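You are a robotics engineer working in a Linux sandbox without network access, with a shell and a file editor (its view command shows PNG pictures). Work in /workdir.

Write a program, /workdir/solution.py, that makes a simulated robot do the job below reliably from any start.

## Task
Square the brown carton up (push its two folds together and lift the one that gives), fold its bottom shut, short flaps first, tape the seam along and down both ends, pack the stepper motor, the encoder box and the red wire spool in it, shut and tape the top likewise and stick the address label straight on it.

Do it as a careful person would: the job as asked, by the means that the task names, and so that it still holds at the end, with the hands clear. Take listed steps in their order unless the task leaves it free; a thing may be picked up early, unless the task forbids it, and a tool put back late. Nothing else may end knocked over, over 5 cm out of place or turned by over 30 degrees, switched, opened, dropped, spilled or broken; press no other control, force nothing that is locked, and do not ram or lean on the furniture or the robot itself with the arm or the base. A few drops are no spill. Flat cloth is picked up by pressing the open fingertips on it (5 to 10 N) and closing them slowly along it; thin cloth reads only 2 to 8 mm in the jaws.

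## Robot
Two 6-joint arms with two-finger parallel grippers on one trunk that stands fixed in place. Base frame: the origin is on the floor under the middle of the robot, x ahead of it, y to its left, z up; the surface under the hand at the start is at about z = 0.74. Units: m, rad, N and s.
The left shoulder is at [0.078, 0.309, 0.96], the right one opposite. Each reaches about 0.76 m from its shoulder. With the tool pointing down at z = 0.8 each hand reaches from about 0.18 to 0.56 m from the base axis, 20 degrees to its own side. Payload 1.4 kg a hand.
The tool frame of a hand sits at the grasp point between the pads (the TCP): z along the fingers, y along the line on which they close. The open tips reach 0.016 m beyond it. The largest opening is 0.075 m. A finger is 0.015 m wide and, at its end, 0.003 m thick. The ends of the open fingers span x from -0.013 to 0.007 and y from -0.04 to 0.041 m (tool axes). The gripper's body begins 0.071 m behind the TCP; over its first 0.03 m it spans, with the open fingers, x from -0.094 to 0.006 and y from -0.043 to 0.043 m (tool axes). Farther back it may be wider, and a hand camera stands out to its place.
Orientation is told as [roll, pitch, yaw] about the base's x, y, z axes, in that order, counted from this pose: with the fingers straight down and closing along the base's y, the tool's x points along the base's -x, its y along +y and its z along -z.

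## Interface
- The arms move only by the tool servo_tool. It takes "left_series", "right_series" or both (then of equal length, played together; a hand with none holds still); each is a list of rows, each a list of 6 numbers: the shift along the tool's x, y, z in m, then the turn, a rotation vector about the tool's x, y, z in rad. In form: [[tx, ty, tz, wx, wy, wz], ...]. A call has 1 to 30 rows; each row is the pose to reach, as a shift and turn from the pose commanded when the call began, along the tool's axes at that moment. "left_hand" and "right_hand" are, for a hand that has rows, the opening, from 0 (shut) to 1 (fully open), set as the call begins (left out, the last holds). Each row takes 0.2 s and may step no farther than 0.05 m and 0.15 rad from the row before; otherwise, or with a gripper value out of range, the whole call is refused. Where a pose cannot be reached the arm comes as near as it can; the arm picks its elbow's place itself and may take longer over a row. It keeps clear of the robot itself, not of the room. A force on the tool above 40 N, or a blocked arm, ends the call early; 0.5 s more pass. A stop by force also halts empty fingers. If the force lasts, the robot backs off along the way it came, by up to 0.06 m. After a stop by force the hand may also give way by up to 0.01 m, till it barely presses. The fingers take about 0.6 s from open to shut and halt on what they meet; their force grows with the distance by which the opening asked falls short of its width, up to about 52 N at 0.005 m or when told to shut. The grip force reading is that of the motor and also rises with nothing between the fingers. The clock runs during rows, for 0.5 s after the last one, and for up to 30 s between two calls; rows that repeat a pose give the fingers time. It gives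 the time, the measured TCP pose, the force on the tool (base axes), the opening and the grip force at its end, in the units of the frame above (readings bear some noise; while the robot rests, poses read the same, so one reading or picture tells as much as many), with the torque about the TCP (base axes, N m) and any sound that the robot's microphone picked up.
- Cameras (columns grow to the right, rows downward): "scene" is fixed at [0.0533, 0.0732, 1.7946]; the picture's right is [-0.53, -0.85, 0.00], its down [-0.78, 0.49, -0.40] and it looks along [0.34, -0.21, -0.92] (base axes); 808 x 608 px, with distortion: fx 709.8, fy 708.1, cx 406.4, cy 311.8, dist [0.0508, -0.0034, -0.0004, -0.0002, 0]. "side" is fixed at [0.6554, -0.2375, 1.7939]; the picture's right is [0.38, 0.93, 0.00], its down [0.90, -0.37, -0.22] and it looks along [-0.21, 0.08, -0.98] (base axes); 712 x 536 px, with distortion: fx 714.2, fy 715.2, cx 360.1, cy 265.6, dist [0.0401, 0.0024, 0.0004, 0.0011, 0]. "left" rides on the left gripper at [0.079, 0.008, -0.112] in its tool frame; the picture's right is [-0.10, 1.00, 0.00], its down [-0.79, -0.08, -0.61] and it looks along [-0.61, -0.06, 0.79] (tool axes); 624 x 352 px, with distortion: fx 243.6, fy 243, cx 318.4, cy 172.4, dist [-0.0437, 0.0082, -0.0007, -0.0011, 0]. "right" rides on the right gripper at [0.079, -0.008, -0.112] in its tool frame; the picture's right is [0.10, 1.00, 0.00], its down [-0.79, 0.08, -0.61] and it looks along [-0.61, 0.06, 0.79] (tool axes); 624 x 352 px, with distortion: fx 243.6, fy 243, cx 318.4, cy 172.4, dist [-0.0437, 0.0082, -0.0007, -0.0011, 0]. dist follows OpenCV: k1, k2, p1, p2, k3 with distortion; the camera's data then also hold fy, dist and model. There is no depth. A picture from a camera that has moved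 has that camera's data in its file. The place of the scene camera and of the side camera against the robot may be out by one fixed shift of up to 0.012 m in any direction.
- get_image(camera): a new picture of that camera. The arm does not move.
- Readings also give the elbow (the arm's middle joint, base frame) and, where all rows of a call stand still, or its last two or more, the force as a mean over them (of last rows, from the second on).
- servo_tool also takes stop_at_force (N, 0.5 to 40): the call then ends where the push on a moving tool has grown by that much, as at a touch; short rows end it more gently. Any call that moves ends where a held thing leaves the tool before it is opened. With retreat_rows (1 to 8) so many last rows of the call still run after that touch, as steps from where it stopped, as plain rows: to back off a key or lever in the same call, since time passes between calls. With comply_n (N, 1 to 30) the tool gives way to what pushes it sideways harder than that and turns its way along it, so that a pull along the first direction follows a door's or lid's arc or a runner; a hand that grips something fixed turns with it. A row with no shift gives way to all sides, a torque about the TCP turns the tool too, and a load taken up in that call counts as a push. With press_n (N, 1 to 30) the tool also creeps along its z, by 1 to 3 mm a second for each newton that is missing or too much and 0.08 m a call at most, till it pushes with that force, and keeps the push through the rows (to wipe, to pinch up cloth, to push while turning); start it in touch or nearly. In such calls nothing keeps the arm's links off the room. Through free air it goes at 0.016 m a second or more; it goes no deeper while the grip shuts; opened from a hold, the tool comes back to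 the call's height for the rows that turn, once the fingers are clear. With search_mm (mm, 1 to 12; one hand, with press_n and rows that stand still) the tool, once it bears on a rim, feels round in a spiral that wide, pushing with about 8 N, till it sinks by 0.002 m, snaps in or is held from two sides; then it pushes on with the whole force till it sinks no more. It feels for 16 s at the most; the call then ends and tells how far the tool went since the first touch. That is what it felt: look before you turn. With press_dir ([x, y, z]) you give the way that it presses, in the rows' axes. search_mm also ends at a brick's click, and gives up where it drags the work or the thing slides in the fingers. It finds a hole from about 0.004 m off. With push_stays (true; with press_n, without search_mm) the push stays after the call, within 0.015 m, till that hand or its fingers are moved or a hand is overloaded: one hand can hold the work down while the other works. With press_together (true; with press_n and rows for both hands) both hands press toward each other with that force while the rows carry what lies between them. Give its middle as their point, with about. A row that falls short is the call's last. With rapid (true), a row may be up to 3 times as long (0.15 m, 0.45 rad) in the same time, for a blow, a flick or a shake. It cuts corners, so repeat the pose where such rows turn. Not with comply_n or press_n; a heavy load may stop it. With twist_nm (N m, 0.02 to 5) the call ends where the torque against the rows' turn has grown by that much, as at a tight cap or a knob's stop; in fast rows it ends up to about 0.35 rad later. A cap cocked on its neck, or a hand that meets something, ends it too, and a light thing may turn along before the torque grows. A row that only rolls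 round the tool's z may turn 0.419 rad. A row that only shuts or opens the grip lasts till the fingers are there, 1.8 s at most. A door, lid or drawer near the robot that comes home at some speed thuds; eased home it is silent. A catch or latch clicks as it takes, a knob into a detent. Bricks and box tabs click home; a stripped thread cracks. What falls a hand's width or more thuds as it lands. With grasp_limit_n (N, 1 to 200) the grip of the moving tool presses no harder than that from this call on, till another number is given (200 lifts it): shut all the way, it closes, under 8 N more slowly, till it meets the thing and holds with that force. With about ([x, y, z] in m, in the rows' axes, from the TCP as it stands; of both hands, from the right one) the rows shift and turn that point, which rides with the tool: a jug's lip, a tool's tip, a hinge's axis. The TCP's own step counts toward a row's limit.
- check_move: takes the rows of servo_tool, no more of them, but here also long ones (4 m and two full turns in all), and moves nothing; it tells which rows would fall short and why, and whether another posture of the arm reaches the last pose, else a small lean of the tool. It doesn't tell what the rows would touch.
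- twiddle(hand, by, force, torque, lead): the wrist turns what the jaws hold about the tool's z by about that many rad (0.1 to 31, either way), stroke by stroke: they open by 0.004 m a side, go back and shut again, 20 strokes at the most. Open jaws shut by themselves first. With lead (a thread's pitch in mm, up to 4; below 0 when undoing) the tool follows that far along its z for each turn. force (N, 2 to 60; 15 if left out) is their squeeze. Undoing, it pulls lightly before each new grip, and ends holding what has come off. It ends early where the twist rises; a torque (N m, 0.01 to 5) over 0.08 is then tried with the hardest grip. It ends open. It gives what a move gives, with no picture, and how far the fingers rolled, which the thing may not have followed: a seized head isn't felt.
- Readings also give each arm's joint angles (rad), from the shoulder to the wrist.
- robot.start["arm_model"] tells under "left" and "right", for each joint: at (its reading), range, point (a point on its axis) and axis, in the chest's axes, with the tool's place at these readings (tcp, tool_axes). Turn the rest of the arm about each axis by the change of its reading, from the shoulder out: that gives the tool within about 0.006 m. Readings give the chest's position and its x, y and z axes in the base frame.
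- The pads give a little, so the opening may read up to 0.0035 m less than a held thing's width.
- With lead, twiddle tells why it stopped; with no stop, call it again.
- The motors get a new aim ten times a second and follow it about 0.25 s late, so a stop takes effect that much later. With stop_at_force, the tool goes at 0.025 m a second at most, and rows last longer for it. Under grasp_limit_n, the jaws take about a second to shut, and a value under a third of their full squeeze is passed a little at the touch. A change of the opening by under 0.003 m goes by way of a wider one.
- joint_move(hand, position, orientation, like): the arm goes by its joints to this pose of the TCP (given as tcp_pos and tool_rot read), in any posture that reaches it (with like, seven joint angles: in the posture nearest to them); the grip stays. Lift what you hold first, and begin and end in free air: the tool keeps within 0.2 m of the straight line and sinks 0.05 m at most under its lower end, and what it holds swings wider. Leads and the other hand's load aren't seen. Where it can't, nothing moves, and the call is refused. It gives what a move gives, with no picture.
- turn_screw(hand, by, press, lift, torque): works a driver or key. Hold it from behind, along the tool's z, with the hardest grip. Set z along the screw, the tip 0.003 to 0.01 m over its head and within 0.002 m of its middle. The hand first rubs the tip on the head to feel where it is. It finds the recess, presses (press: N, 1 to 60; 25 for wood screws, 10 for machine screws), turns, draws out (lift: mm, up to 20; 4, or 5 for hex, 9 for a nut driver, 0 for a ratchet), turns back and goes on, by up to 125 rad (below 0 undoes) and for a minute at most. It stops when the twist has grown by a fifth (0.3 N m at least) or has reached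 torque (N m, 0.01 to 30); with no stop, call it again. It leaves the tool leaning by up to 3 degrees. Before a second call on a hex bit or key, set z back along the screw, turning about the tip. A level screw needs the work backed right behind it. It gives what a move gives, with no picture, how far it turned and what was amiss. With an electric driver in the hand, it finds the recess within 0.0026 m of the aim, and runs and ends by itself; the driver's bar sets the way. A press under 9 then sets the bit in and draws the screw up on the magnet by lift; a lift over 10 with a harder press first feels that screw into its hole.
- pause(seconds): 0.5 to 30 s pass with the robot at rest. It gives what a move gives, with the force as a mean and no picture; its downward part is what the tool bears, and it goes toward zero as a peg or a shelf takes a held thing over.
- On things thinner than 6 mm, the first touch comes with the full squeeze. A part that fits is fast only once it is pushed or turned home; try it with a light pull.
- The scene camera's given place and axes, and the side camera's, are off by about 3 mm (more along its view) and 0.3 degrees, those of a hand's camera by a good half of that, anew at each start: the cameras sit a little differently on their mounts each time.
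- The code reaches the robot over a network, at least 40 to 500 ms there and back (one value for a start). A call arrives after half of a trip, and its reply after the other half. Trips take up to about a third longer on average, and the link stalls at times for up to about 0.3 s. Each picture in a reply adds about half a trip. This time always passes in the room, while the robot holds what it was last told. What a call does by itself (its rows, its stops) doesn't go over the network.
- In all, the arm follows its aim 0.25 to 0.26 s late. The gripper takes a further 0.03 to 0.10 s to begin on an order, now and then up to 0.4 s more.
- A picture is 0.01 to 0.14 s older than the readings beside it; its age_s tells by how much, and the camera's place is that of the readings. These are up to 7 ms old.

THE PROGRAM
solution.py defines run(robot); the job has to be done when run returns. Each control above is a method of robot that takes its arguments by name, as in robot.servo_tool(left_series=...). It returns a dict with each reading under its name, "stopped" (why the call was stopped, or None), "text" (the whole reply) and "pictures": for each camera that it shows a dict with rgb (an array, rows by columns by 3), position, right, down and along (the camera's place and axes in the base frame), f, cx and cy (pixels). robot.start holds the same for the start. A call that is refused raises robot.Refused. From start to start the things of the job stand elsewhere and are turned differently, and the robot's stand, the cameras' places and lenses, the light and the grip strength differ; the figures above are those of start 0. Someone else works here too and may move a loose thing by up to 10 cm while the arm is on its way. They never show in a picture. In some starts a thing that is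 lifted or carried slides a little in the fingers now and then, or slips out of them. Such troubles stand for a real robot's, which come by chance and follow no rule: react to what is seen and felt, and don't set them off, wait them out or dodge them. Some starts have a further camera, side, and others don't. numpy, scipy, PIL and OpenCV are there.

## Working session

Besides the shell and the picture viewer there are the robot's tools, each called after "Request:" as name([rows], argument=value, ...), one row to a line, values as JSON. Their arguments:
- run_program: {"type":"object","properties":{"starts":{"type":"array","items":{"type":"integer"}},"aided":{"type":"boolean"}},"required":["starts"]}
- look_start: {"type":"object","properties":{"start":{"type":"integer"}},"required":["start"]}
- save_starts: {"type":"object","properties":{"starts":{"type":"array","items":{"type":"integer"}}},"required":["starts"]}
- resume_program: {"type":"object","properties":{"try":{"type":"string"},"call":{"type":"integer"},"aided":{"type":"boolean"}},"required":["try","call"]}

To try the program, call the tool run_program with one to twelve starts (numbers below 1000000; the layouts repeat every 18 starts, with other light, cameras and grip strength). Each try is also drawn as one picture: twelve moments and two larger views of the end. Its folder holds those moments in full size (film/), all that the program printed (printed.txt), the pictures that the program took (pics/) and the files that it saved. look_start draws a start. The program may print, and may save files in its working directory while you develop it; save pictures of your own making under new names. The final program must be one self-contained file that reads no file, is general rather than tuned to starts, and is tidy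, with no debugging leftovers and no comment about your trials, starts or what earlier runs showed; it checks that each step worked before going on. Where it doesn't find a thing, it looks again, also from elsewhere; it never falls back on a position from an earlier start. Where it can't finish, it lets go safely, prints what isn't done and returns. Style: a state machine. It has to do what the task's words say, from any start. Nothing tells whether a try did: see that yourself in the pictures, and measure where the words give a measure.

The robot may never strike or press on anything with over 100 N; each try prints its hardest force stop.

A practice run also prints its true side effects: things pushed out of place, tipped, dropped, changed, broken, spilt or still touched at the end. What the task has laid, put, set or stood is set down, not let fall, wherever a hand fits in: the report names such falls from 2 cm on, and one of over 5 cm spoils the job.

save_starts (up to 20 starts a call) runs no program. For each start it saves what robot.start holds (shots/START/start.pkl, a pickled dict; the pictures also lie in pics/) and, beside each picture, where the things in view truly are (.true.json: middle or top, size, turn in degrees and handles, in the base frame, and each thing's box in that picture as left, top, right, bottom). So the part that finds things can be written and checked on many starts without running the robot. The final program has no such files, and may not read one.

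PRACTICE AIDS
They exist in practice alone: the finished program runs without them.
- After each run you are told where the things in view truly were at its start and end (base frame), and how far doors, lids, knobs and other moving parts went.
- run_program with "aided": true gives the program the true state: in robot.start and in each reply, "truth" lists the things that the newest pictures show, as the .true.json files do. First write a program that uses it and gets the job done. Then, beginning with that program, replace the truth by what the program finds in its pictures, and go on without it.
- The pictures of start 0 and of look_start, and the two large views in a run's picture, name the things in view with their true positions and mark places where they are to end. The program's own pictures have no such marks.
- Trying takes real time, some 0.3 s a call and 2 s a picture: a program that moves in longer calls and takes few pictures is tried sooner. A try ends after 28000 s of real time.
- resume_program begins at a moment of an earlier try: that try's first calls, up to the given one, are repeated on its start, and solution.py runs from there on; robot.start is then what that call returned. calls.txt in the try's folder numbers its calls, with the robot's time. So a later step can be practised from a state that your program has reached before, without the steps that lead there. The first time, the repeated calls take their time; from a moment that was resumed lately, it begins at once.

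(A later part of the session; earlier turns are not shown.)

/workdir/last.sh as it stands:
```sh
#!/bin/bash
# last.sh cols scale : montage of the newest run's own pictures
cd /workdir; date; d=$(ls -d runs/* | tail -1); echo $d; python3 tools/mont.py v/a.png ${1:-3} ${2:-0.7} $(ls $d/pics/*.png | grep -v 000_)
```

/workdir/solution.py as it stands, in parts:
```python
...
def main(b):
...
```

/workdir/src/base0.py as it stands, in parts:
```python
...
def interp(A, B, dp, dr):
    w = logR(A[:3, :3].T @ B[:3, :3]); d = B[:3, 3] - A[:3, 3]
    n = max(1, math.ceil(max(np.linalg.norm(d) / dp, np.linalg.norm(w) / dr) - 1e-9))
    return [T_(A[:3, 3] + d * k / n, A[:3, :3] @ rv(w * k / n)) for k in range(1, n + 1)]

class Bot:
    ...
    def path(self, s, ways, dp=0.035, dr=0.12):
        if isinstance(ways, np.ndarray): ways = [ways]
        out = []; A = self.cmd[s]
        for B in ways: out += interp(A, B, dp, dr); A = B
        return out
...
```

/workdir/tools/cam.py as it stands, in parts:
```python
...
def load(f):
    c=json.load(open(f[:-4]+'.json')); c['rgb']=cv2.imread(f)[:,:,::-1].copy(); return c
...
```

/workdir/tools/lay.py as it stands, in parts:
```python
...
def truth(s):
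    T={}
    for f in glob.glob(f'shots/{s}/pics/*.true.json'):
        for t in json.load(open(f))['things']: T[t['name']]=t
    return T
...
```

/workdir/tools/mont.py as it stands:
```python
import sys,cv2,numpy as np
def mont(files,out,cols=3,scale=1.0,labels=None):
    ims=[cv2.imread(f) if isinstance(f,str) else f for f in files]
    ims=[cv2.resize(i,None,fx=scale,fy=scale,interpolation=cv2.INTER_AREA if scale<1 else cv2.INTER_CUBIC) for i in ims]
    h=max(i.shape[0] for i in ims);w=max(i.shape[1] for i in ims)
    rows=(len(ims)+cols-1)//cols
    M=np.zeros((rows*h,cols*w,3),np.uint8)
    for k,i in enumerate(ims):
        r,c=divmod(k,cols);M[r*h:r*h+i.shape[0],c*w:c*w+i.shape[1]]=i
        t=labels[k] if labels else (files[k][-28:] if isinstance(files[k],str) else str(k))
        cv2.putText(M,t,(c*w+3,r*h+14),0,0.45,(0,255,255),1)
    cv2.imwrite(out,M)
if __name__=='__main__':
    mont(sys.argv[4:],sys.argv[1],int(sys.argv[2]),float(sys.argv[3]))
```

```bash
cd /workdir
cat > src/kin.py <<'E'
import math
import numpy as np
import cv2
from scipy.spatial.transform import Rotation

rad, deg = math.radians, math.degrees
EX, EY, EZ = np.eye(3)
R_DOWN = np.diag([-1.0, 1.0, -1.0])
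SIDES = ('left', 'right')


def V(*a):
    return np.array(a, float)


def norm(v):
    return float(np.linalg.norm(v))


def unit(v):
    return np.asarray(v, float) / norm(v)


def wrap(a, period=2 * math.pi):
    return (a + period / 2) % period - period / 2


def rot(w):
    return cv2.Rodrigues(np.asarray(w, float))[0]


def rotvec(R):
    return Rotation.from_matrix(R).as_rotvec()


def Rx(a):
    return rot([a, 0, 0])


def Ry(a):
    return rot([0, a, 0])


def Rz(a):
    return rot([0, 0, a])


def frame(p=(0, 0, 0), R=np.eye(3)):
    T = np.eye(4)
    T[:3, :3], T[:3, 3] = R, p
    return T


def inv(T):
    return frame(-T[:3, :3].T @ T[:3, 3], T[:3, :3].T)


def apply(T, P):
    return np.asarray(P, float) @ T[:3, :3].T + T[:3, 3]


def shifted(T, *d):
    return frame(T[:3, 3] + np.ravel(d), T[:3, :3])


def heading(v):
    return math.atan2(v[1], v[0])


def level(a):
    return V(math.cos(a), math.sin(a), 0)


def axes_zy(z, y):
    z = unit(z)
    y = unit(y - z * (z @ y))
    return np.column_stack([np.cross(y, z), y, z])


def tilted(yaw, tilt, roll=0.0):
    """Tool axes that point `tilt` out of the vertical towards the heading `yaw`."""
    return Rz(yaw) @ Ry(-tilt) @ R_DOWN @ Rz(roll)


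def tip_at(p, R):
    return frame(np.asarray(p) - 0.016 * R[:, 2], R)


def between(A, B, t):
    w = rotvec(A[:3, :3].T @ B[:3, :3])
    return frame(A[:3, 3] + t * (B[:3, 3] - A[:3, 3]), A[:3, :3] @ rot(t * w))


def gap(A, B):
    return norm(A[:3, 3] - B[:3, 3]), norm(rotvec(A[:3, :3].T @ B[:3, :3]))


class Arm:
    """Closed-form kinematics of one arm: a turntable, three parallel hinges and a two-axis wrist."""
    JOINTS = [0, 1, 3, 4, 5, 6]

    def __init__(self, start, side):
        model = start['arm_model'][side]
        chest = frame(start['chest position'], np.array(start['chest axes']).T)
        q = np.array(model['at'])[self.JOINTS]
        pts = apply(chest, np.array(model['point'])[self.JOINTS])
        self.lo, self.hi = np.array(model['range'])[self.JOINTS].T
        self.base = V(pts[0, 0], pts[0, 1], pts[1, 2])
        flat = (pts - self.base) @ Rz(q[0])
        upper, fore = flat[2] - flat[1], flat[3] - flat[2]
        self.ahead, self.upper, self.fore = flat[1, 0], norm(upper), norm(fore)
        self.bend = math.atan2(fore[0], fore[2]) - q[1] - q[2]
        self.drop = -(Ry(q[1:4].sum() - math.pi).T @ (flat[4] - flat[3]))[2]
        self.wrist = np.zeros(3)
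        self.wrist = apply(inv(frame(apply(chest, model['tcp']), self.pose(q)[:3, :3])), self.joints(q)[3])

    def joints(self, q):
        """Shoulder, elbow, wrist hinge and wrist centre."""
        out, p = [], V(self.ahead, 0, 0)
        for length, a in ((0, 0), (self.upper, q[1]), (self.fore, q[1] + q[2] + self.bend), (self.drop, q[1] + q[2] + q[3])):
            p = p + length * V(math.sin(a), 0, math.cos(a))
            out.append(p)
        return np.array(out) @ Rz(q[0]).T + self.base

    def pose(self, q):
        R = Rz(q[0]) @ Ry(q[1] + q[2] + q[3] - math.pi) @ Rx(math.pi / 2 - q[4]) @ Rz(-q[5]) @ R_DOWN
        return frame(self.joints(q)[3] - R @ self.wrist, R)

    def solve(self, T):
        """Joint angles for a pose or a stack of poses, and the room (rad) left to the nearest limit."""
        T = np.asarray(T)
        R = T[..., :3, :3]
        w = T[..., :3, 3] + R @ self.wrist - self.base
        q1 = np.arctan2(w[..., 1], w[..., 0])
        out = np.stack([np.cos(q1), np.sin(q1), 0 * q1], -1)
        side = np.stack([-np.sin(q1), np.cos(q1), 0 * q1], -1)
        lateral = np.einsum('...i,...ij->...j', side, R)
        q5 = math.pi / 2 - np.arcsin(np.clip(lateral[..., 2], -1, 1))
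        q6 = np.arctan2(lateral[..., 0], lateral[..., 1])
        pitch = np.arctan2((out * R[..., 2]).sum(-1), R[..., 2, 2]) % (2 * math.pi)
        r = np.hypot(w[..., 0], w[..., 1]) - self.ahead - self.drop * np.sin(pitch)
        h = w[..., 2] - self.drop * np.cos(pitch)
        c = (r * r + h * h - self.upper ** 2 - self.fore ** 2) / (2 * self.upper * self.fore)
        elbow = np.arccos(np.clip(c, -1, 1))
        q2 = np.arctan2(r, h) - np.arctan2(self.fore * np.sin(elbow), self.upper + self.fore * np.cos(elbow))
        q3 = elbow - self.bend
        q = np.stack([q1, q2, q3, pitch - q2 - q3, q5, q6], -1)
        room = np.minimum(q - self.lo, self.hi - q).min(-1)
        return q, np.minimum(room, 4 * (0.97 - c))
E
cat > tools/k.py <<'E'
import sys,pickle,os,json,glob
sys.path.insert(0,'/workdir/tools')
exec(open('/workdir/src/kin.py').read())
np.set_printoptions(precision=3,suppress=True,linewidth=200)
ST=pickle.load(open('/workdir/shots/10/start.pkl','rb'))
ARM={s:Arm(ST,s) for s in SIDES}
def rpy2R(a): return Rotation.from_euler('xyz', a).as_matrix() @ R_DOWN
E
python3 - <<'E'
exec(open('/workdir/tools/k.py').read())
for s in SIDES: a=ARM[s]; print(a.base,a.ahead,a.upper,a.fore,a.bend,a.drop,a.wrist)
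log,_=pickle.load(open('/workdir/runs/008_start10/state.pkl','rb'))
for k in list(log)[::6]:
    r=log[k]['last']
    for s in SIDES:
        T=frame(r[s+'_tcp_pos'],rpy2R(r[s+'_tool_rot'])); q=np.array(r[s+'_joint angles'])[Arm.JOINTS]
        print(s,ARM[s].solve(T)[0]-q,np.round(gap(ARM[s].pose(q),T),4))
print(set(tuple(np.round(pickle.load(open(f,'rb'))['chest position'],2)) for f in glob.glob('/workdir/shots/*/start.pkl')))
E
```

```text
[0.06 0.3  0.96] 0.010872630299664385 0.2639573648612002 0.2522272787051869 -0.30224822746474445 0.07388634037477627 [-0.034  0.309 -0.179]
[ 0.06 -0.3   0.96] 0.019971967888943055 0.2640308715168133 0.2522379633986066 -0.24014687252911715 0.07398677063347985 [-0.044 -0.    -0.166]
left [ 0.011  0.002  0.02  -0.012  0.015  0.007] [0.    0.018]
right [-0.001  0.    -0.     0.001 -0.     0.   ] [0.    0.001]
left [-0.237  0.912 -0.806  0.456  1.845 -0.452] [0.477 1.924]
right [ 0.    -0.001  0.002 -0.002  0.001 -0.001] [0.    0.002]
left [-0.209  1.047 -1.105  0.624  1.851 -0.351] [0.466 1.927]
right [ 0.    -0.001  0.002 -0.     0.001 -0.   ] [0.    0.001]
left [-0.207  1.087 -1.186  0.666  1.854 -0.35 ] [0.465 1.931]
right [-0.    -0.     0.001  0.001 -0.    -0.001] [0.    0.001]
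left [ 0.329  0.872 -0.252  0.075  1.766  0.494] [0.302 1.902]
right [-0.    -0.     0.002 -0.001 -0.    -0.001] [0.001 0.001]
left [ 0.327  0.873 -0.253  0.075  1.768  0.492] [0.302 1.902]
right [-0.001 -0.001  0.002 -0.003  0.001 -0.   ] [0.001 0.002]
left [ 0.327  0.873 -0.254  0.075  1.768  0.492] [0.302 1.902]
right [-0.001 -0.001  0.003 -0.001 -0.001 -0.002] [0.001 0.001]
{(np.float64(-0.0), np.float64(0.0), np.float64(0.96))}
```

```bash
cd /workdir && python3 - <<'E'
exec(open('/workdir/tools/k.py').read())
m=ST['arm_model']['left']
for k in('at','range','axis'): print(k,m[k])
print(ST['left_joint angles'],ST['left_tool_rot'])
E
```

```text
at [0.49864, 0.20577, 0.0, 1.53118, 1.40063, 1.56312, 0.50004]
range [[-2.58309, 3.01942], [-1.53589, 2.05949], [0.0, 0.0], [0.03491, 3.05433], [-1.53589, 1.53589], [0.03491, 3.10669], [-2.05949, 2.05949]]
axis [[0.0, 0.0, -1.0], [0.4783, 0.8782, 0.0], [0.0, 0.0, 0.0], [0.4783, 0.8782, 0.0], [0.4783, 0.8782, 0.0], [0.8782, -0.4783, 0.0042], [0.0, 0.0088, 1.0]]
[0.499, 0.206, 0.0, 1.531, 1.4, 1.564, 0.501] [-0.009, 0.0, 0.002]
```

```bash
cd /workdir && python3 - <<'E'
s=open('src/kin.py').read()
s=s.replace("""        q = np.array(model['at'])[self.JOINTS]
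""","""        mirror = math.copysign(1, model['axis'][0][2])
        self.sign = V(mirror, 1, 1, 1, mirror, mirror)
        q = self.angles(model['at'])
""").replace("""        self.lo, self.hi = np.array(model['range'])[self.JOINTS].T
""","""        self.lo, self.hi = np.sort([self.angles(ends) for ends in np.array(model['range']).T], axis=0)
""").replace("""    def joints(self, q):""","""    def angles(self, readings):
        return self.sign * (np.array(readings)[self.JOINTS] - [0, 0, 0, 0, math.pi / 2, 0])

    def joints(self, q):""").replace("Rx(math.pi / 2 - q[4])","Rx(-q[4])").replace("q5 = math.pi / 2 - np.arcsin(","q5 = -np.arcsin(")
open('src/kin.py','w').write(s)
E
python3 - <<'E'
exec(open('/workdir/tools/k.py').read())
for s in SIDES: a=ARM[s]; print(a.base,a.ahead,a.upper,a.fore,a.bend,a.drop,a.wrist,a.lo,a.hi)
log,_=pickle.load(open('/workdir/runs/008_start10/state.pkl','rb'))
for k in list(log)[::12]:
    r=log[k]['last']
    for s in SIDES:
        T=frame(r[s+'_tcp_pos'],rpy2R(r[s+'_tool_rot'])); q=ARM[s].angles(r[s+'_joint angles'])
        print(s,ARM[s].solve(T)[0]-q,np.round(gap(ARM[s].pose(q),T),4))
E
cat > tools/s2.py <<'E'
exec(open('/workdir/tools/k.py').read())
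# flip search: rotation about +y of the carton (yawed), fixed grasp
def margin(side,c,yaw,be,ph,ro,a0,a1):
    sg=1 if side=='left' else -1
    # tool z: inward, tilted by be towards direction ph (0: +x, 90: down)
    z=V(math.sin(be)*math.cos(ph),-sg*math.cos(be),-math.sin(be)*math.sin(ph))
    y0=np.cross(z,V(math.cos(ph),0,-math.sin(ph))) if be<1.5 else EZ
    G=tip_at([0,sg*0.1135,0],axes_zy(z,y0)@Rz(ro))
    Ts=[]
    for a in np.linspace(a0,a1,7):
        h=abs(0.1255*math.sin(a))+abs(0.0835*math.cos(a))
        Ts.append(frame([c[0],c[1],0.745+h],Rz(yaw)@Ry(a))@frame(R=Ry(-a0))@G)
    return deg(ARM[side].solve(np.array(Ts))[1].min())
if __name__=='__main__':
  for c in((0.36,-0.15),(0.45,-0.15),(0.54,-0.15)):
    for yaw in (0,-15,-30):
        out=''
        for side in SIDES:
            for ros in ((0,180),range(0,360,30)):
                best=max((margin(side,c,rad(yaw),rad(be),rad(ph),rad(ro),0,rad(90)),be,ph,ro) for be in(0.1,15,30,45) for ph in range(-60,121,20) for ro in ros)
                out+=' %s %3d(b%d p%d r%d)'%(side[0],*best)
        print(c,yaw,out)
E
python3 tools/s2.py
```

```text
[0.06 0.3  0.96] 0.020047943198624765 0.2639573648612002 0.2522272787051869 -0.2403612493290337 0.07395920759967958 [-0.044 -0.    -0.166] [-3.019 -1.536  0.035 -1.536 -1.536 -2.059] [2.583 2.059 3.054 1.536 1.536 2.059]
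[ 0.06 -0.3   0.96] 0.019971967888943055 0.2640308715168133 0.2522379633986066 -0.24014687252911715 0.07398677063347985 [-0.044 -0.    -0.166] [-2.583 -1.536  0.035 -1.536 -1.536 -2.059] [3.019 2.059 3.054 1.536 1.536 2.059]
left [ 0.001 -0.001  0.001  0.     0.001  0.001] [0.    0.001]
right [-0.001  0.    -0.     0.001 -0.     0.   ] [0.    0.001]
left [ 0.    -0.    -0.     0.001 -0.001 -0.001] [0.    0.002]
right [ 0.    -0.001  0.002 -0.     0.001 -0.   ] [0.    0.001]
left [ 0.001  0.    -0.001  0.003  0.001  0.002] [0.    0.001]
right [-0.    -0.     0.002 -0.001 -0.    -0.001] [0.001 0.001]
left [ 0.     0.001 -0.001  0.002  0.     0.001] [0.    0.001]
right [-0.001 -0.001  0.003 -0.001 -0.001 -0.002] [0.001 0.001]
(0.36, -0.15) 0  l  21(b45 p40 r0) l  26(b45 p40 r240) r  10(b45 p20 r180) r  10(b45 p20 r210)
(0.36, -0.15) -15  l  10(b30 p20 r180) l  17(b30 p20 r240) r  11(b30 p20 r180) r  11(b30 p20 r150)
(0.36, -0.15) -30  l   6(b30 p0 r180) l   7(b30 p0 r210) r  10(b15 p60 r180) r  11(b15 p60 r90)
(0.45, -0.15) 0  l  20(b30 p40 r0) l  20(b30 p40 r30) r  -2(b45 p20 r180) r   0(b45 p20 r210)
(0.45, -0.15) -15  l  13(b15 p0 r180) l  13(b15 p0 r270) r  13(b30 p20 r180) r  17(b30 p20 r150)
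(0.45, -0.15) -30  l  -9(b45 p-20 r180) l  -8(b45 p-20 r150) r   9(b30 p60 r180) r  16(b30 p40 r150)
(0.54, -0.15) 0  l  17(b15 p20 r0) l  19(b15 p0 r240) r   0(b45 p0 r180) r   0(b45 p0 r180)
(0.54, -0.15) -15  l   2(b15 p-20 r0) l   2(b15 p-20 r0) r  12(b30 p20 r180) r  12(b30 p20 r180)
(0.54, -0.15) -30  l -37(b45 p-40 r0) l  -9(b45 p-40 r330) r  19(b30 p40 r0) r  22(b30 p40 r150)
```

```bash
cd /workdir && cat > src/bot.py <<'E'


class Trouble(Exception):
    """A step did not come off."""


class Bot:
    """Absolute poses on top of the relative servo_tool rows."""

    def __init__(self, robot):
        self.robot, self.now = robot, robot.start
        self.arm = {s: Arm(robot.start, s) for s in SIDES}
        self.aim = {s: self.pose(s) for s in SIDES}

    def pose(self, side):
        R = Rotation.from_euler('xyz', self.now[side + '_tool_rot']).as_matrix() @ R_DOWN
        return frame(self.now[side + '_tcp_pos'], R)

    def angles(self, side):
        return self.arm[side].angles(self.now[side + '_joint angles'])

    def lag(self, side):
        return self.aim[side][:3, 3] - self.pose(side)[:3, 3]

    def force(self, side):
        return np.array(self.now[side + '_force'])

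    def opening(self, side):
        return self.now[side + '_finger_gap']

    def play(self, rows, grips=None, **options):
        count = max(len(r) for r in rows.values())
        rows = {s: list(r) + [r[-1]] * (count - len(r)) for s, r in rows.items()}
        for k in range(0, count, 30):
            args = dict(options)
            for side, poses in rows.items():
                steps = [inv(self.aim[side]) @ T for T in poses[k:k + 30]]
                args[side + '_series'] = [[float(x) for x in (*D[:3, 3], *rotvec(D[:3, :3]))] for D in steps]
                if grips and side in grips:
                    args[side + '_hand'] = float(np.clip(grips[side] / 0.075, 0, 1))
            self.now = self.robot.servo_tool(**args)
            for side, poses in rows.items():
                self.aim[side] = self.pose(side) if self.now['stopped'] else poses[k:k + 30][-1]
            if self.now['stopped']:
                return False
        return True

    def move(self, ways, speed=0.15, grips=None, rest=0, **options):
        """Straight lines through the way points; two hands pass theirs at the same time."""
        ways = {s: [w] if np.ndim(w) == 2 else list(w) for s, w in ways.items()}
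        rows = {s: [self.aim[s]] for s in ways}
        step, turn = 0.2 * speed, min(0.14, 0.9 * speed)
        for k in range(max(len(w) for w in ways.values())):
            legs = {s: (rows[s][-1], w[min(k, len(w) - 1)]) for s, w in ways.items()}
            count = max(max(d / step, a / turn) for d, a in (gap(*leg) for leg in legs.values()))
            count = max(1, math.ceil(count - 1e-6))
            for s, (A, B) in legs.items():
                rows[s] += [between(A, B, (i + 1) / count) for i in range(count)]
        return self.play({s: r[1:] + [r[-1]] * rest for s, r in rows.items()}, grips, **options)

    def swing(self, ways, speed=0.2, **options):
        """Like move, but evenly in the joints, so that every pose on the way can be reached."""
        ways = {s: [w] if np.ndim(w) == 2 else list(w) for s, w in ways.items()}
        rows = {}
        for side, poses in ways.items():
            arm = self.arm[side]
            qs = arm.solve(np.array([self.aim[side]] + poses))[0]
            fine = [arm.pose(a + (b - a) * t) for a, b in zip(qs, qs[1:]) for t in np.linspace(0, 1, 41)[1:]]
            rows[side] = [self.aim[side]]
            for T, following in zip(fine, fine[1:]):
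                d, a = gap(rows[side][-1], following)
                if d > 0.2 * speed or a > 0.135:
                    rows[side].append(T)
            rows[side] = rows[side][1:] + [poses[-1]]
        return self.play(rows, **options)

    def grip(self, grips, rows=4, **options):
        return self.play({s: [self.aim[s]] * rows for s in grips}, grips, **options)

    def look(self, camera):
        return self.robot.get_image(camera=camera)['pictures'][camera]
E
cat > src/dev.py <<'E'


import os, sys, time, pickle, glob
np.set_printoptions(precision=3, suppress=True, linewidth=220)
FROM = None
class Rec:
    def __init__(self, robot):
        self.r = robot; self.start = robot.start; self.Refused = robot.Refused; self.n = 0; self.log = {}; self.bot = None; self.truth = {}; self.job = None
        self.take(robot.start)
    def take(self, r):
        self.fresh = {x['name'].replace('brown carton ', ''): x for x in r.get('truth') or []}
        self.truth.update(self.fresh)
    def __getattr__(self, k):
        f = getattr(self.r, k)
        def g(**kw):
            self.snap(); r = f(**kw); self.n += 1; self.take(r)
            if r.get('stopped'): print('#%d STOPPED %s' % (self.n, r['stopped']))
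            for line in r.get('text', '').split('\n'):
                if any(w in line for w in ('sound', 'short', 'heard')): print('#%d NOTE %s' % (self.n, line[:200]))
            return r
        return g
    def snap(self):
        self.log[self.n] = dict(cmd={s: T.copy() for s, T in self.bot.aim.items()}, last={k: v for k, v in self.bot.now.items() if k != 'pictures'}, truth=dict(self.truth), extra=pickle.dumps(getattr(self.bot, 'extra', {})))
    def save(self):
        self.snap(); pickle.dump((self.log, self.start0), open('state.pkl', 'wb'))
def begin(robot, frm=None):
    rec = Rec(robot); rec.start0 = {k: v for k, v in robot.start.items() if k != 'pictures'}
    if frm:
        log, rec.start0 = pickle.load(open(glob.glob('/workdir/runs/%03d_*/state.pkl' % frm[0])[0], 'rb'))
        rec.start = dict(rec.start0); rec.start.update(log[frm[1]]['last']); rec.n = frm[1]
        rec.log = {k: v for k, v in log.items() if k <= frm[1]}
        rec.truth = {**log[frm[1]].get('truth', {}), **rec.truth}
    b = Bot(rec); rec.bot = b; b.extra = {}
    if frm:
        b.aim = log[frm[1]]['cmd']; b.extra = pickle.loads(log[frm[1]].get('extra', pickle.dumps({})))
    return b
def cs(b):
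    T = b.robot.fresh; s = ''
    c = T.get('brown carton')
    if c: s += 'C%s y%d t%d ' % (c['centre'], c['yaw'], c['tilt'])
    for n in sorted(T):
        if 'now' in T[n] and (n == 'right wall' or 'wall' not in n): s += ''.join(w[0] for w in n.split())[:2] + ':%d ' % T[n]['now']
    return s
def show(b, tag='', sides=SIDES, truth=True):
    s = '#%d %s t=%.0f' % (b.robot.n, tag, b.now['t'])
    for side in sides:
        s += ' | %s %s lag%s r%s F%s g%.0f' % (side[0], b.pose(side)[:3, 3], np.round(b.lag(side) * 1e3).astype(int), np.round(np.degrees(rotvec(b.aim[side][:3, :3] @ b.pose(side)[:3, :3].T))).astype(int), np.round(b.force(side)).astype(int), b.opening(side) * 1e3)
    print(s + (' | ' + cs(b) if truth else ''))
def true_box(b):
    """carton frame: x right wall -> left wall, y front -> back, z bottom -> top"""
    T = b.robot.truth
    f = np.array(T['brown carton']['centre']); B = np.array(T['right wall']['pivot']); z = -unit(T['right wall']['axis'])
    k = np.array(T['back wall']['centre'])
    x = f - B; x = x - z * (z @ x); y0 = unit(np.cross(z, x)); x = unit(x + y0 * 0.00175)
    if 'left wall' in T: x = unit(np.array(T['left wall']['pivot']) - T['back wall']['pivot'])
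    x = unit(x - z * (z @ x))
    return frame((f + k) / 2, np.column_stack([x, np.cross(z, x), z]))
def check(b, side, poses, tag=''):
    q, m = b.arm[side].solve(np.array(poses).reshape(-1, 4, 4))
    if m.min() < 0.03: print('MARGIN', tag, side, np.degrees(m).round(), np.degrees(q[m.argmin()]).round())
def run(robot):
    b = begin(robot, FROM); t0 = time.time()
    try: main(b)
    finally:
        b.robot.save(); print('real %.0f s' % (time.time() - t0))
E
cat > mk.sh <<'E'
#!/bin/bash
cd /workdir; cat src/kin.py src/bot.py src/dev.py "$@" > solution.py; python3 -m py_compile solution.py && echo built
E
tail -5 runs/008_start10/calls.txt; tail -3 runs/008_start10/printed.txt; python3 - <<'E'
exec(open('/workdir/tools/k.py').read())
log,_=pickle.load(open('/workdir/runs/008_start10/state.pkl','rb'))
k=max(log);print(k,{s:log[k]['cmd'][s][:3,3] for s in SIDES})
for t in log[k]['last']['truth']: print(t['name'],t.get('centre'),t.get('pivot'),t.get('axis'),t.get('yaw'))
E
```

```text
32 46.5 s servo_tool
33 50.6 s servo_tool
34 53.8 s servo_tool
35 57.4 s pause
36 57.4 s get_image
released C[0.475, -0.149, 0.742] y-90.0 t0 rw:81 rbf:0 bw:98 rtf:0 bbf:0 btf:-1 lbf:0 lw:81 fbf:0 
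C[0.475, -0.149, 0.742] y-90.0 t0 rw:81 rbf:0 bw:98 rtf:0 bbf:0 btf:-1 lbf:0 lw:81 fbf:0 
real 61 s
36 {'left': array([0.35 , 0.125, 0.949]), 'right': array([ 0.45 , -0.33 ,  0.945])}
brown carton [0.475, -0.149, 0.742] None None -90.0
stepper motor [0.624, 0.009, 0.77] None None -76.0
brown carton inside None None None -90.0
encoder box [0.308, 0.22, 0.762] None None 65.0
red wire spool [0.505, 0.165, 0.759] None None 92.0
address label [0.576, 0.145, 0.815] None None -90.0
brown carton right wall [0.476, -0.272, 0.823] [0.476, -0.259, 0.743] [-1.0, 0.0, 0.0] None
brown carton right bottom flap [0.393, -0.273, 0.822] [0.434, -0.272, 0.822] [0.0, 0.15, -0.99] None
brown carton back wall [0.475, -0.172, 0.904] [0.476, -0.282, 0.902] [-1.0, 0.0, 0.0] None
brown carton right top flap [0.558, -0.272, 0.822] [0.517, -0.272, 0.822] [0.0, -0.15, 0.99] None
brown carton back bottom flap [0.389, -0.172, 0.904] [0.43, -0.172, 0.904] [0.0, -1.0, 0.0] None
brown carton back top flap [0.562, -0.172, 0.905] [0.521, -0.172, 0.904] [0.0, 1.0, 0.0] None
brown carton left bottom flap [0.392, -0.049, 0.823] [0.433, -0.049, 0.823] [0.0, -0.15, 0.99] None
brown carton left wall [0.475, -0.049, 0.823] [0.475, -0.062, 0.902] [-1.0, 0.0, 0.0] None
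red tape gun [0.494, -0.511, 0.769] None None 10.0
brown carton front bottom flap [0.389, -0.149, 0.742] [0.429, -0.149, 0.742] [0.0, 1.0, 0.0] None
```

```bash
cd /workdir && cat > exp/lib.py <<'E'
import itertools
def box_path(T0, T1, n=8, extra=0.012):
    out = []
    for t in np.linspace(0, 1, n + 1):
        T = between(T0, T1, t)
        low = lambda M: M[2, 3] - np.abs(M[2, :3]) @ V(0.1135, 0.0835, 0.1255)
        if 0 < t < 1:
            T[2, 3] += (1 - t) * low(T0) + t * low(T1) - low(T) + extra
        out.append(T)
    return out
def side_grasp(b, side, path, mindown=0.3):
    T0 = path[0]; x = T0[:3, 0] * np.sign(T0[1, 0]) * (1 if side == 'left' else -1)
    f = unit(np.cross(x, EZ)) * (1 if side == 'left' else -1)
    best = None; P = np.array(path)
    for be, ph, ro in itertools.product((15, 25, 35, 45), range(-20, 161, 15), (0, 180)):
        d = f * math.cos(rad(ph)) - EZ * math.sin(rad(ph))
        z = -x * math.cos(rad(be)) + d * math.sin(rad(be))
        if -z[2] < mindown: continue
        R = axes_zy(z, np.cross(x, d)) @ Rz(rad(ro))
        if R[:, 0] @ x < 0 or be <= 45:
            G = inv(T0) @ tip_at(T0[:3, 3] + x * 0.1135, R)
            m = b.arm[side].solve(P @ G)[1].min() - (0.2 if R[:, 0] @ x > 0 and be > 45 else 0)
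            if best is None or m > best[0]: best = (m, G, be, ph, ro)
    print(side, 'grasp margin %.0f' % deg(best[0]), best[2:])
    return best[1], T0[:3, :3].T @ x
def carry(b, T0, T1, squeeze=0.018, opening=0.05, pics=True):
    path = box_path(T0, T1)
    G = {s: side_grasp(b, s, path) for s in SIDES}
    at = lambda s, T, d: T @ shifted(G[s][0], G[s][1] * d)
    b.swing({s: [shifted(at(s, T0, 0.03), 0, 0, 0.1), at(s, T0, 0.03)] for s in SIDES}, grips={s: opening for s in SIDES}); show(b, 'pre')
    b.move({s: at(s, T0, -squeeze) for s in SIDES}, 0.05); show(b, 'squeezed')
    if pics: b.look('scene')
    b.move({s: [at(s, T, -squeeze) for T in path[1:5]] for s in SIDES}, 0.1); show(b, 'half')
    if pics: b.look('scene')
    b.move({s: [at(s, T, -squeeze) for T in path[5:]] for s in SIDES}, 0.1); show(b, 'down')
    if pics: b.look('scene')
    b.move({s: at(s, T1, 0.04) for s in SIDES}, 0.05); show(b, 'released')
    return G
E
cat > exp/e9.py <<'E'
FROM=(8,36)
def main(b):
    T0 = true_box(b); print(T0)
    T1 = frame([0.44, -0.14, 0.74 + 0.1255], Rz(rad(-15)) @ Ry(rad(90)) @ T0[:3, :3])
    carry(b, T0, T1)
    b.look('scene'); b.look('side')
E
./mk.sh exp/lib.py exp/e9.py
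```

```text
built
```

Request:
resume_program(try="008_start10", call=36, aided=true)

```text
start 10: the program ran to its end; ended at 69 s after 10 calls; force stops 2, the hardest at 42 N; side effects: spares carton right is still touched; spares carton left is still touched; picture: runs/010_start10/film.png
truly, at the start (base frame, m): brown carton middle [0.45, -0.11, 0.742], turned -90.0 degrees; stepper motor middle [0.615, 0.005, 0.77], turned -65.0 degrees; brown carton inside top [0.41, -0.11, 0.823], turned -90.0 degrees; encoder box middle [0.308, 0.22, 0.762], turned 65.0 degrees; red wire spool middle [0.505, 0.165, 0.759], turned 92.0 degrees; address label middle [0.575, 0.145, 0.815], turned -90.0 degrees; brown carton left bottom flap middle [0.368, -0.08, 0.748], turned to 0.0 degrees (shut 90.0, open 0.0); brown carton front bottom flap middle [0.364, -0.11, 0.742], turned to 0.0 degrees (shut 90.0, open 0.0); brown carton left wall middle [0.45, -0.08, 0.748], turned to 2.0 degrees (shut 90.0, open 0.0); brown carton back bottom flap middle [0.364, -0.27, 0.751], turned to 0.0 degrees (shut 90.0, open 0.0); brown carton right bottom flap middle [0.368, -0.3, 0.745], turned to -0.0 degrees (shut 90.0, open 0.0); brown carton back wall middle [0.45, -0.27, 0.751], turned to 178.0 degrees (shut 90.0, open 0.0); brown carton left top flap middle [0.532, -0.08, 0.748], turned to 0.0 degrees (shut 90.0, open 0.0); brown carton front top flap middle [0.536, -0.11, 0.742], turned to 0.0 degrees (shut 90.0, open 0.0); brown carton right wall middle [0.45, -0.3, 0.745], turned to 2.0 degrees (shut 90.0, open 0.0); brown carton back top flap middle [0.536, -0.27, 0.751], turned to 0.0 degrees (shut 90.0, open 0.0)
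truly, at the end (base frame, m): brown carton middle [0.381, -0.125, 0.866], turned -99.0 degrees; stepper motor middle [0.625, 0.011, 0.77], turned -80.0 degrees; brown carton inside top [0.462, -0.138, 0.906], turned -99.0 degrees; encoder box middle [0.308, 0.22, 0.762], turned 65.0 degrees; red wire spool middle [0.505, 0.165, 0.759], turned 92.0 degrees; address label middle [0.576, 0.145, 0.815], turned -90.0 degrees; brown carton left wall middle [0.48, -0.027, 0.866], turned to 90.4 degrees (shut 90.0, open 0.0); brown carton right wall middle [0.444, -0.248, 0.866], turned to 90.4 degrees (shut 90.0, open 0.0); brown carton left bottom flap middle [0.48, -0.027, 0.949], turned to -0.0 degrees (shut 90.0, open 0.0); brown carton right bottom flap middle [0.443, -0.248, 0.949], turned to 0.1 degrees (shut 90.0, open 0.0); brown carton right top flap middle [0.443, -0.248, 0.784], turned to -0.0 degrees (shut 90.0, open 0.0); brown carton left top flap middle [0.48, -0.028, 0.784], turned to 1.2 degrees (shut 90.0, open 0.0); brown carton back wall middle [0.543, -0.151, 0.866], turned to 89.6 degrees (shut 90.0, open 0.0); brown carton front bottom flap middle [0.381, -0.125, 0.953], turned to 0.7 degrees (shut 90.0, open 0.0); brown carton back bottom flap middle [0.543, -0.151, 0.953], turned to -0.0 degrees (shut 90.0, open 0.0); brown carton front top flap middle [0.382, -0.125, 0.78], turned to 1.3 degrees (shut 90.0, open 0.0)
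truly, parts that move: brown carton left bottom flap turns from 90 (shut) to 0 (open) degrees: 0 at the start, 0 to 0 on the way, -0 at the end; brown carton front bottom flap turns from 90 (shut) to 0 (open) degrees: 0 at the start, 0 to 0.7 on the way, 0.7 at the end; brown carton left wall turns from 90 (shut) to 0 (open) degrees: 2 at the start, 2 to 135.1 on the way, 90.4 at the end; brown carton back bottom flap turns from 90 (shut) to 0 (open) degrees: 0 at the start, 0 to 0 on the way, -0 at the end; brown carton right bottom flap turns from 90 (shut) to 0 (open) degrees: -0 at the start, -0 to 0.1 on the way, 0.1 at the end; brown carton back wall turns from 90 (shut) to 0 (open) degrees: 178 at the start, 45 to 178 on the way, 89.6 at the end; brown carton left top flap turns from 90 (shut) to 0 (open) degrees: 0 at the start, 0 to 1.2 on the way, 1.2 at the end; brown carton front top flap turns from 90 (shut) to 0 (open) degrees: 0 at the start, 0 to 5 on the way, 1.3 at the end
[[-0.01   0.     1.     0.479]
 [ 1.     0.     0.01  -0.162]
 [ 0.     1.    -0.     0.823]
 [ 0.     0.     0.     1.   ]]
left grasp margin -66 (35, 40, 0)
right grasp margin 4 (35, 40, 0)
#37 pre t=60 | l [ 0.468 -0.003  0.825] lag[ 2 -3  4] r[-1  0  0] F[-1  0  1] g50 | r [ 0.491 -0.31   0.812] lag[-17  -9  16] r[-2  3  0] F[0 0 4] g50 | C[0.479, -0.15, 0.742] y-90 t0 bb:0 bt:-1 fb:0 ft:0 lb:0 lt:1 rb:0 rt:0 rw:81 
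#38 squeezed t=62 | l [ 0.48  -0.033  0.824] lag[ -9 -21   5] r[-1  0 -2] F[-2 10  5] g50 | r [ 0.501 -0.288  0.81 ] lag[-28  17  19] r[1 4 4] F[  3 -11  -3] g50 | C[0.492, -0.157, 0.742] y-89 t0 bb:0 bt:-1 fb:0 ft:0 lb:0 lt:1 rb:0 rt:0 rw:89 
#40 half t=65 | l [ 0.478 -0.018  0.898] lag[ -6 -26  23] r[-5 -1 -3] F[-4  9  0] g50 | r [ 0.463 -0.273  0.881] lag[-18  13  27] r[2 5 2] F[-1 -5 -2] g50 | C[0.422, -0.134, 0.833] y-94 t43 bb:0 bt:-1 fb:0 ft:1 lb:0 lt:1 rb:0 rt:0 rw:86 
#42 NOTE left hand out of reach, approached as far as the arm can: row 9 (row 9: joint 4 at its end (1 is at the shoulder); short by 0.003 m and 0.052 rad)
#42 down t=67 | l [ 0.489 -0.011  0.892] lag[-16 -26 -19] r[-2 18 -3] F[6 8 1] g50 | r [ 0.441 -0.262  0.877] lag[-24  16  -5] r[ 3 17  0] F[ -2 -10   2] g50 | C[0.396, -0.12, 0.86] y-101 t75 bb:0 fb:0 ft:5 lb:0 lt:1 rb:0 rt:0 rw:89 
#44 NOTE left hand out of reach, approached as far as the arm can: row 3 (row 3: joint 4 at its end (1 is at the shoulder); short by 0.011 m and 0.0 rad)
#44 released t=69 | l [ 0.478 -0.012  0.891] lag[ 11  31 -17] r[ 0 15 -2] F[ 1  1 -1] g50 | r [ 0.43  -0.269  0.879] lag[-27 -34  -8] r[ 0 14 -1] F[0 1 1] g50 | C[0.381, -0.125, 0.866] y-99 t90 bb:0 fb:0 ft:1 lb:0 lt:1 rb:0 rt:0 rw:90 
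real 25 s
```

```bash
cd /workdir && ./last.sh 3 0.6
```

```text
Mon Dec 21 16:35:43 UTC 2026
runs/010_start10
```

View /workdir/v/a.png

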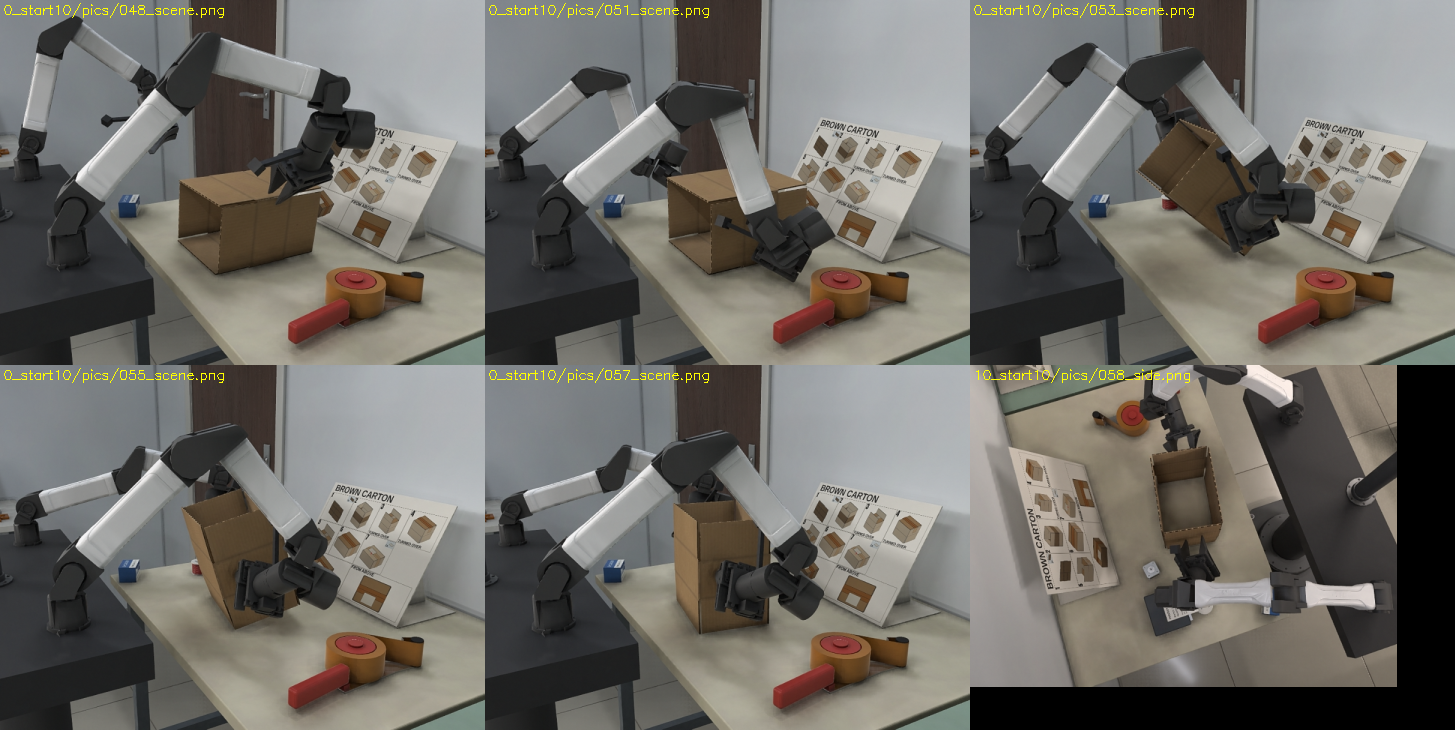

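```bash
cd /workdir && python3 - <<'E'
s=open('src/bot.py').read()
s=s.replace("""            for side, poses in rows.items():
                self.aim[side] = self.pose(side) if self.now['stopped'] else poses[k:k + 30][-1]
            if self.now['stopped']:
                return False""","""            cut_short = self.now['stopped'] or 'out of reach' in self.now['text']
            for side, poses in rows.items():
                self.aim[side] = self.pose(side) if cut_short else poses[k:k + 30][-1]
            if cut_short:
                return False""")
s=s.replace("""    def grip(self""","""    def jump(self, side, T):
        \"\"\"An absolute move by the joints, which also puts the book-keeping of the aim right.\"\"\"
        angles = Rotation.from_matrix(T[:3, :3] @ R_DOWN).as_euler('xyz')
        self.now = self.robot.joint_move(hand=side, position=T[:3, 3].tolist(), orientation=angles.tolist())
        self.aim[side] = T

    def grip(self""")
open('src/bot.py','w').write(s)
E
cat >> exp/lib.py <<'E'
def flap_tip(C, inward, half, a, rho=0.055, off=0.005):
    """C: centre of the rim (world), inward: unit vector"""
    return C - inward * half + rho * (inward * math.sin(a) + EZ * math.cos(a)) + off * (-inward * math.cos(a) + EZ * math.sin(a))
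E
cat > exp/e10.py <<'E'
FROM=(10,46)
def main(b):
    b.aim = {s: b.pose(s) for s in SIDES}
    T = true_box(b); print(T); C = V(T[0,3], T[1,3], 0.911); x = unit(T[:3,0]*[1,1,0])
    inw = {'left': -x, 'right': x}
    b.move({s: [shifted(b.aim[s], -inw[s]*0.04), shifted(b.aim[s], -inw[s]*0.04+EZ*0.08)] for s in SIDES}, grips={s:0 for s in SIDES})
    def P(s, a):
        t = np.interp(a, [0, 90, 135], [60, 42, 25])
        yaw = heading(inw[s]) + (0.3 if s == 'left' else -0.3)
        return tip_at(flap_tip(C, inw[s], 0.11, rad(a)), tilted(yaw, rad(t)))
    for s in SIDES:
        check(b, s, [P(s, a) for a in range(-30, 160, 20)])
        t=b.now['t']; b.jump(s, P(s, -30)); print('jump', b.now['t']-t)
    show(b, 'pre')
    a0 = -30
    for amax in (90, 120, 140, 160):
        b.move({s: [P(s, a) for a in np.linspace(a0, amax, 7)[1:]] for s in SIDES}, 0.12, rest=2); show(b, 'at %d' % amax)
        if amax in (90,160): b.look('side'); b.look('left')
        a0 = amax - 80
        b.move({s: [P(s, a) for a in np.linspace(amax, a0, 5)[1:]] for s in SIDES}, 0.12, rest=2); print('back', cs(b))
    b.move({s: [P(s, 40), shifted(P(s, 0),0,0,0.03)] for s in SIDES}, 0.12, rest=2); print('free', cs(b))
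    b.robot.pause(seconds=10); print('10s', cs(b))
    b.look('side'); b.look('scene')
E
./mk.sh exp/lib.py exp/e10.py; tail -2 runs/010_start10/calls.txt
```

```text
built
45 68.8 s get_image
46 68.9 s get_image
```

Request:
resume_program(try="010_start10", call=46, aided=true)

```text
start 10: the program ran to its end; ended at 104 s after 19 calls; force stops 0; side effects: none; picture: runs/011_start10/film.png
truly, at the start (base frame, m): brown carton middle [0.45, -0.11, 0.742], turned -90.0 degrees; stepper motor middle [0.615, 0.005, 0.77], turned -65.0 degrees; brown carton inside top [0.41, -0.11, 0.823], turned -90.0 degrees; encoder box middle [0.308, 0.22, 0.762], turned 65.0 degrees; red wire spool middle [0.505, 0.165, 0.759], turned 92.0 degrees; address label middle [0.575, 0.145, 0.815], turned -90.0 degrees; brown carton left bottom flap middle [0.368, -0.08, 0.748], turned to 0.0 degrees (shut 90.0, open 0.0); brown carton front bottom flap middle [0.364, -0.11, 0.742], turned to 0.0 degrees (shut 90.0, open 0.0); brown carton left wall middle [0.45, -0.08, 0.748], turned to 2.0 degrees (shut 90.0, open 0.0); brown carton back bottom flap middle [0.364, -0.27, 0.751], turned to 0.0 degrees (shut 90.0, open 0.0); brown carton right bottom flap middle [0.368, -0.3, 0.745], turned to -0.0 degrees (shut 90.0, open 0.0); brown carton back wall middle [0.45, -0.27, 0.751], turned to 178.0 degrees (shut 90.0, open 0.0); brown carton left top flap middle [0.532, -0.08, 0.748], turned to 0.0 degrees (shut 90.0, open 0.0); brown carton front top flap middle [0.536, -0.11, 0.742], turned to 0.0 degrees (shut 90.0, open 0.0); brown carton right wall middle [0.45, -0.3, 0.745], turned to 2.0 degrees (shut 90.0, open 0.0); brown carton back top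 flap middle [0.536, -0.27, 0.751], turned to 0.0 degrees (shut 90.0, open 0.0)
truly, at the end (base frame, m): brown carton middle [0.39, -0.123, 0.866], turned -99.0 degrees; stepper motor middle [0.625, 0.011, 0.77], turned -80.0 degrees; brown carton inside top [0.471, -0.137, 0.906], turned -99.0 degrees; encoder box middle [0.308, 0.22, 0.762], turned 65.0 degrees; red wire spool middle [0.505, 0.165, 0.759], turned 92.0 degrees; address label middle [0.576, 0.145, 0.815], turned -90.0 degrees; brown carton left bottom flap middle [0.482, -0.066, 0.921], turned to 71.3 degrees (shut 90.0, open 0.0); brown carton right bottom flap middle [0.459, -0.212, 0.923], turned to 68.3 degrees (shut 90.0, open 0.0); brown carton left wall middle [0.489, -0.029, 0.866], turned to 88.3 degrees (shut 90.0, open 0.0); brown carton right wall middle [0.452, -0.249, 0.866], turned to 88.3 degrees (shut 90.0, open 0.0); brown carton front bottom flap middle [0.391, -0.123, 0.953], turned to 0.7 degrees (shut 90.0, open 0.0); brown carton back bottom flap middle [0.551, -0.154, 0.953], turned to -0.0 degrees (shut 90.0, open 0.0); brown carton back wall middle [0.551, -0.154, 0.866], turned to 91.7 degrees (shut 90.0, open 0.0); brown carton left top flap middle [0.489, -0.029, 0.784], turned to 1.2 degrees (shut 90.0, open 0.0); brown carton right top flap middle [0.452, -0.249, 0.784], turned to -0.0 degrees (shut 90.0, open 0.0); brown carton front top flap middle [0.39, -0.123, 0.78], turned to 0.1 degrees (shut 90.0, open 0.0)
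truly, parts that move: brown carton left bottom flap turns from 90 (shut) to 0 (open) degrees: 0 at the start, 0 to 135.6 on the way, 71.3 at the end; brown carton front bottom flap turns from 90 (shut) to 0 (open) degrees: 0 at the start, 0 to 0.7 on the way, 0.7 at the end; brown carton left wall turns from 90 (shut) to 0 (open) degrees: 2 at the start, 2 to 90.4 on the way, 88.3 at the end; brown carton back bottom flap turns from 90 (shut) to 0 (open) degrees: 0 at the start, 0 to 0 on the way, -0 at the end; brown carton right bottom flap turns from 90 (shut) to 0 (open) degrees: -0 at the start, -0 to 129.8 on the way, 68.3 at the end; brown carton back wall turns from 90 (shut) to 0 (open) degrees: 178 at the start, 89.6 to 178 on the way, 91.7 at the end; brown carton left top flap turns from 90 (shut) to 0 (open) degrees: 0 at the start, 0 to 1.2 on the way, 1.2 at the end; brown carton front top flap turns from 90 (shut) to 0 (open) degrees: 0 at the start, -1.4 to 5 on the way, 0.1 at the end
[[ 0.164  0.987 -0.     0.462]
 [ 0.987 -0.164 -0.    -0.138]
 [ 0.     0.    -1.     0.866]
 [ 0.     0.     0.     1.   ]]
#47 NOTE left hand out of reach, approached as far as the arm can: row 2 (row 2: joint 4 at its end (1 is at the shoulder); short by 0.02 m and 0.017 rad)
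jump 1.5999999999999943
jump 1.5999999999999943
#49 pre t=73 | l [0.483 0.016 0.961] lag[ 0 -1  4] r[ 0 -1  0] F[ 2 -1 -1] g0 | r [ 0.433 -0.292  0.962] lag[0 1 2] r[0 0 0] F[-4  3 -1] g0 | C[0.381, -0.125, 0.866] y-99 t90 bb:0 fb:0 ft:1 lb:0 lt:1 rb:0 rt:0 rw:90 
#50 at 90 t=75 | l [ 0.48  -0.066  0.95 ] lag[-11  -7 -22] r[ 1  3 -2] F[-2  6  3] g0 | r [ 0.455 -0.207  0.94 ] lag[ -7   5 -13] r[0 3 1] F[-3 -1  3] g0 | C[0.392, -0.123, 0.866] y-100 t90 bb:0 fb:0 ft:0 lb:64 lt:1 rb:68 rt:0 rw:90 
back C[0.386, -0.122, 0.866] y-99 t90 bb:0 fb:0 ft:1 lb:31 lt:1 rb:33 rt:0 rw:89 
#54 at 120 t=80 | l [ 0.477 -0.078  0.924] lag[ -6   7 -23] r[3 2 0] F[-4  3  3] g0 | r [ 0.452 -0.201  0.915] lag[ -4  -4 -14] r[-2  2  0] F[-2  0  4] g0 | C[0.392, -0.123, 0.866] y-99 t90 bb:0 fb:0 ft:-1 lb:96 lt:1 rb:99 rt:0 rw:89 
back C[0.388, -0.122, 0.866] y-99 t90 bb:0 fb:0 ft:0 lb:50 lt:1 rb:51 rt:0 rw:88 
#56 at 140 t=84 | l [ 0.479 -0.076  0.91 ] lag[ -6  14 -23] r[4 3 1] F[-3  1  3] g0 | r [ 0.459 -0.206  0.9  ] lag[-12  -7 -14] r[-2  3 -1] F[-1  0  3] g0 | C[0.391, -0.124, 0.866] y-99 t90 bb:0 bt:2 fb:0 lb:114 lt:1 rb:115 rt:0 rw:88 
back C[0.39, -0.124, 0.866] y-99 t90 bb:0 fb:0 ft:0 lb:65 lt:1 rb:59 rt:0 rw:88 
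#58 at 160 t=89 | l [ 0.475 -0.067  0.891] lag[  0  21 -15] r[4 2 1] F[-7  2  1] g0 | r [ 0.456 -0.215  0.891] lag[-11 -14 -15] r[-3  4 -1] F[2 3 3] g0 | C[0.391, -0.124, 0.866] y-99 t90 bb:0 fb:0 ft:0 lb:135 lt:1 rb:129 rt:0 rw:88 
back C[0.39, -0.124, 0.866] y-99 t90 bb:0 fb:0 ft:0 lb:85 lt:1 rb:76 rt:0 rw:88 
free C[0.39, -0.123, 0.866] y-99 t90 bb:0 fb:0 ft:0 lb:71 lt:1 rb:68 rt:0 rw:88 
10s C[0.39, -0.123, 0.866] y-99 t90 bb:0 fb:0 ft:0 lb:71 lt:1 rb:68 rt:0 rw:88 
real 49 s
```

```bash
cd /workdir && ./last.sh 3 0.6
```

```text
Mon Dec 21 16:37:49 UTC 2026
runs/011_start10
```

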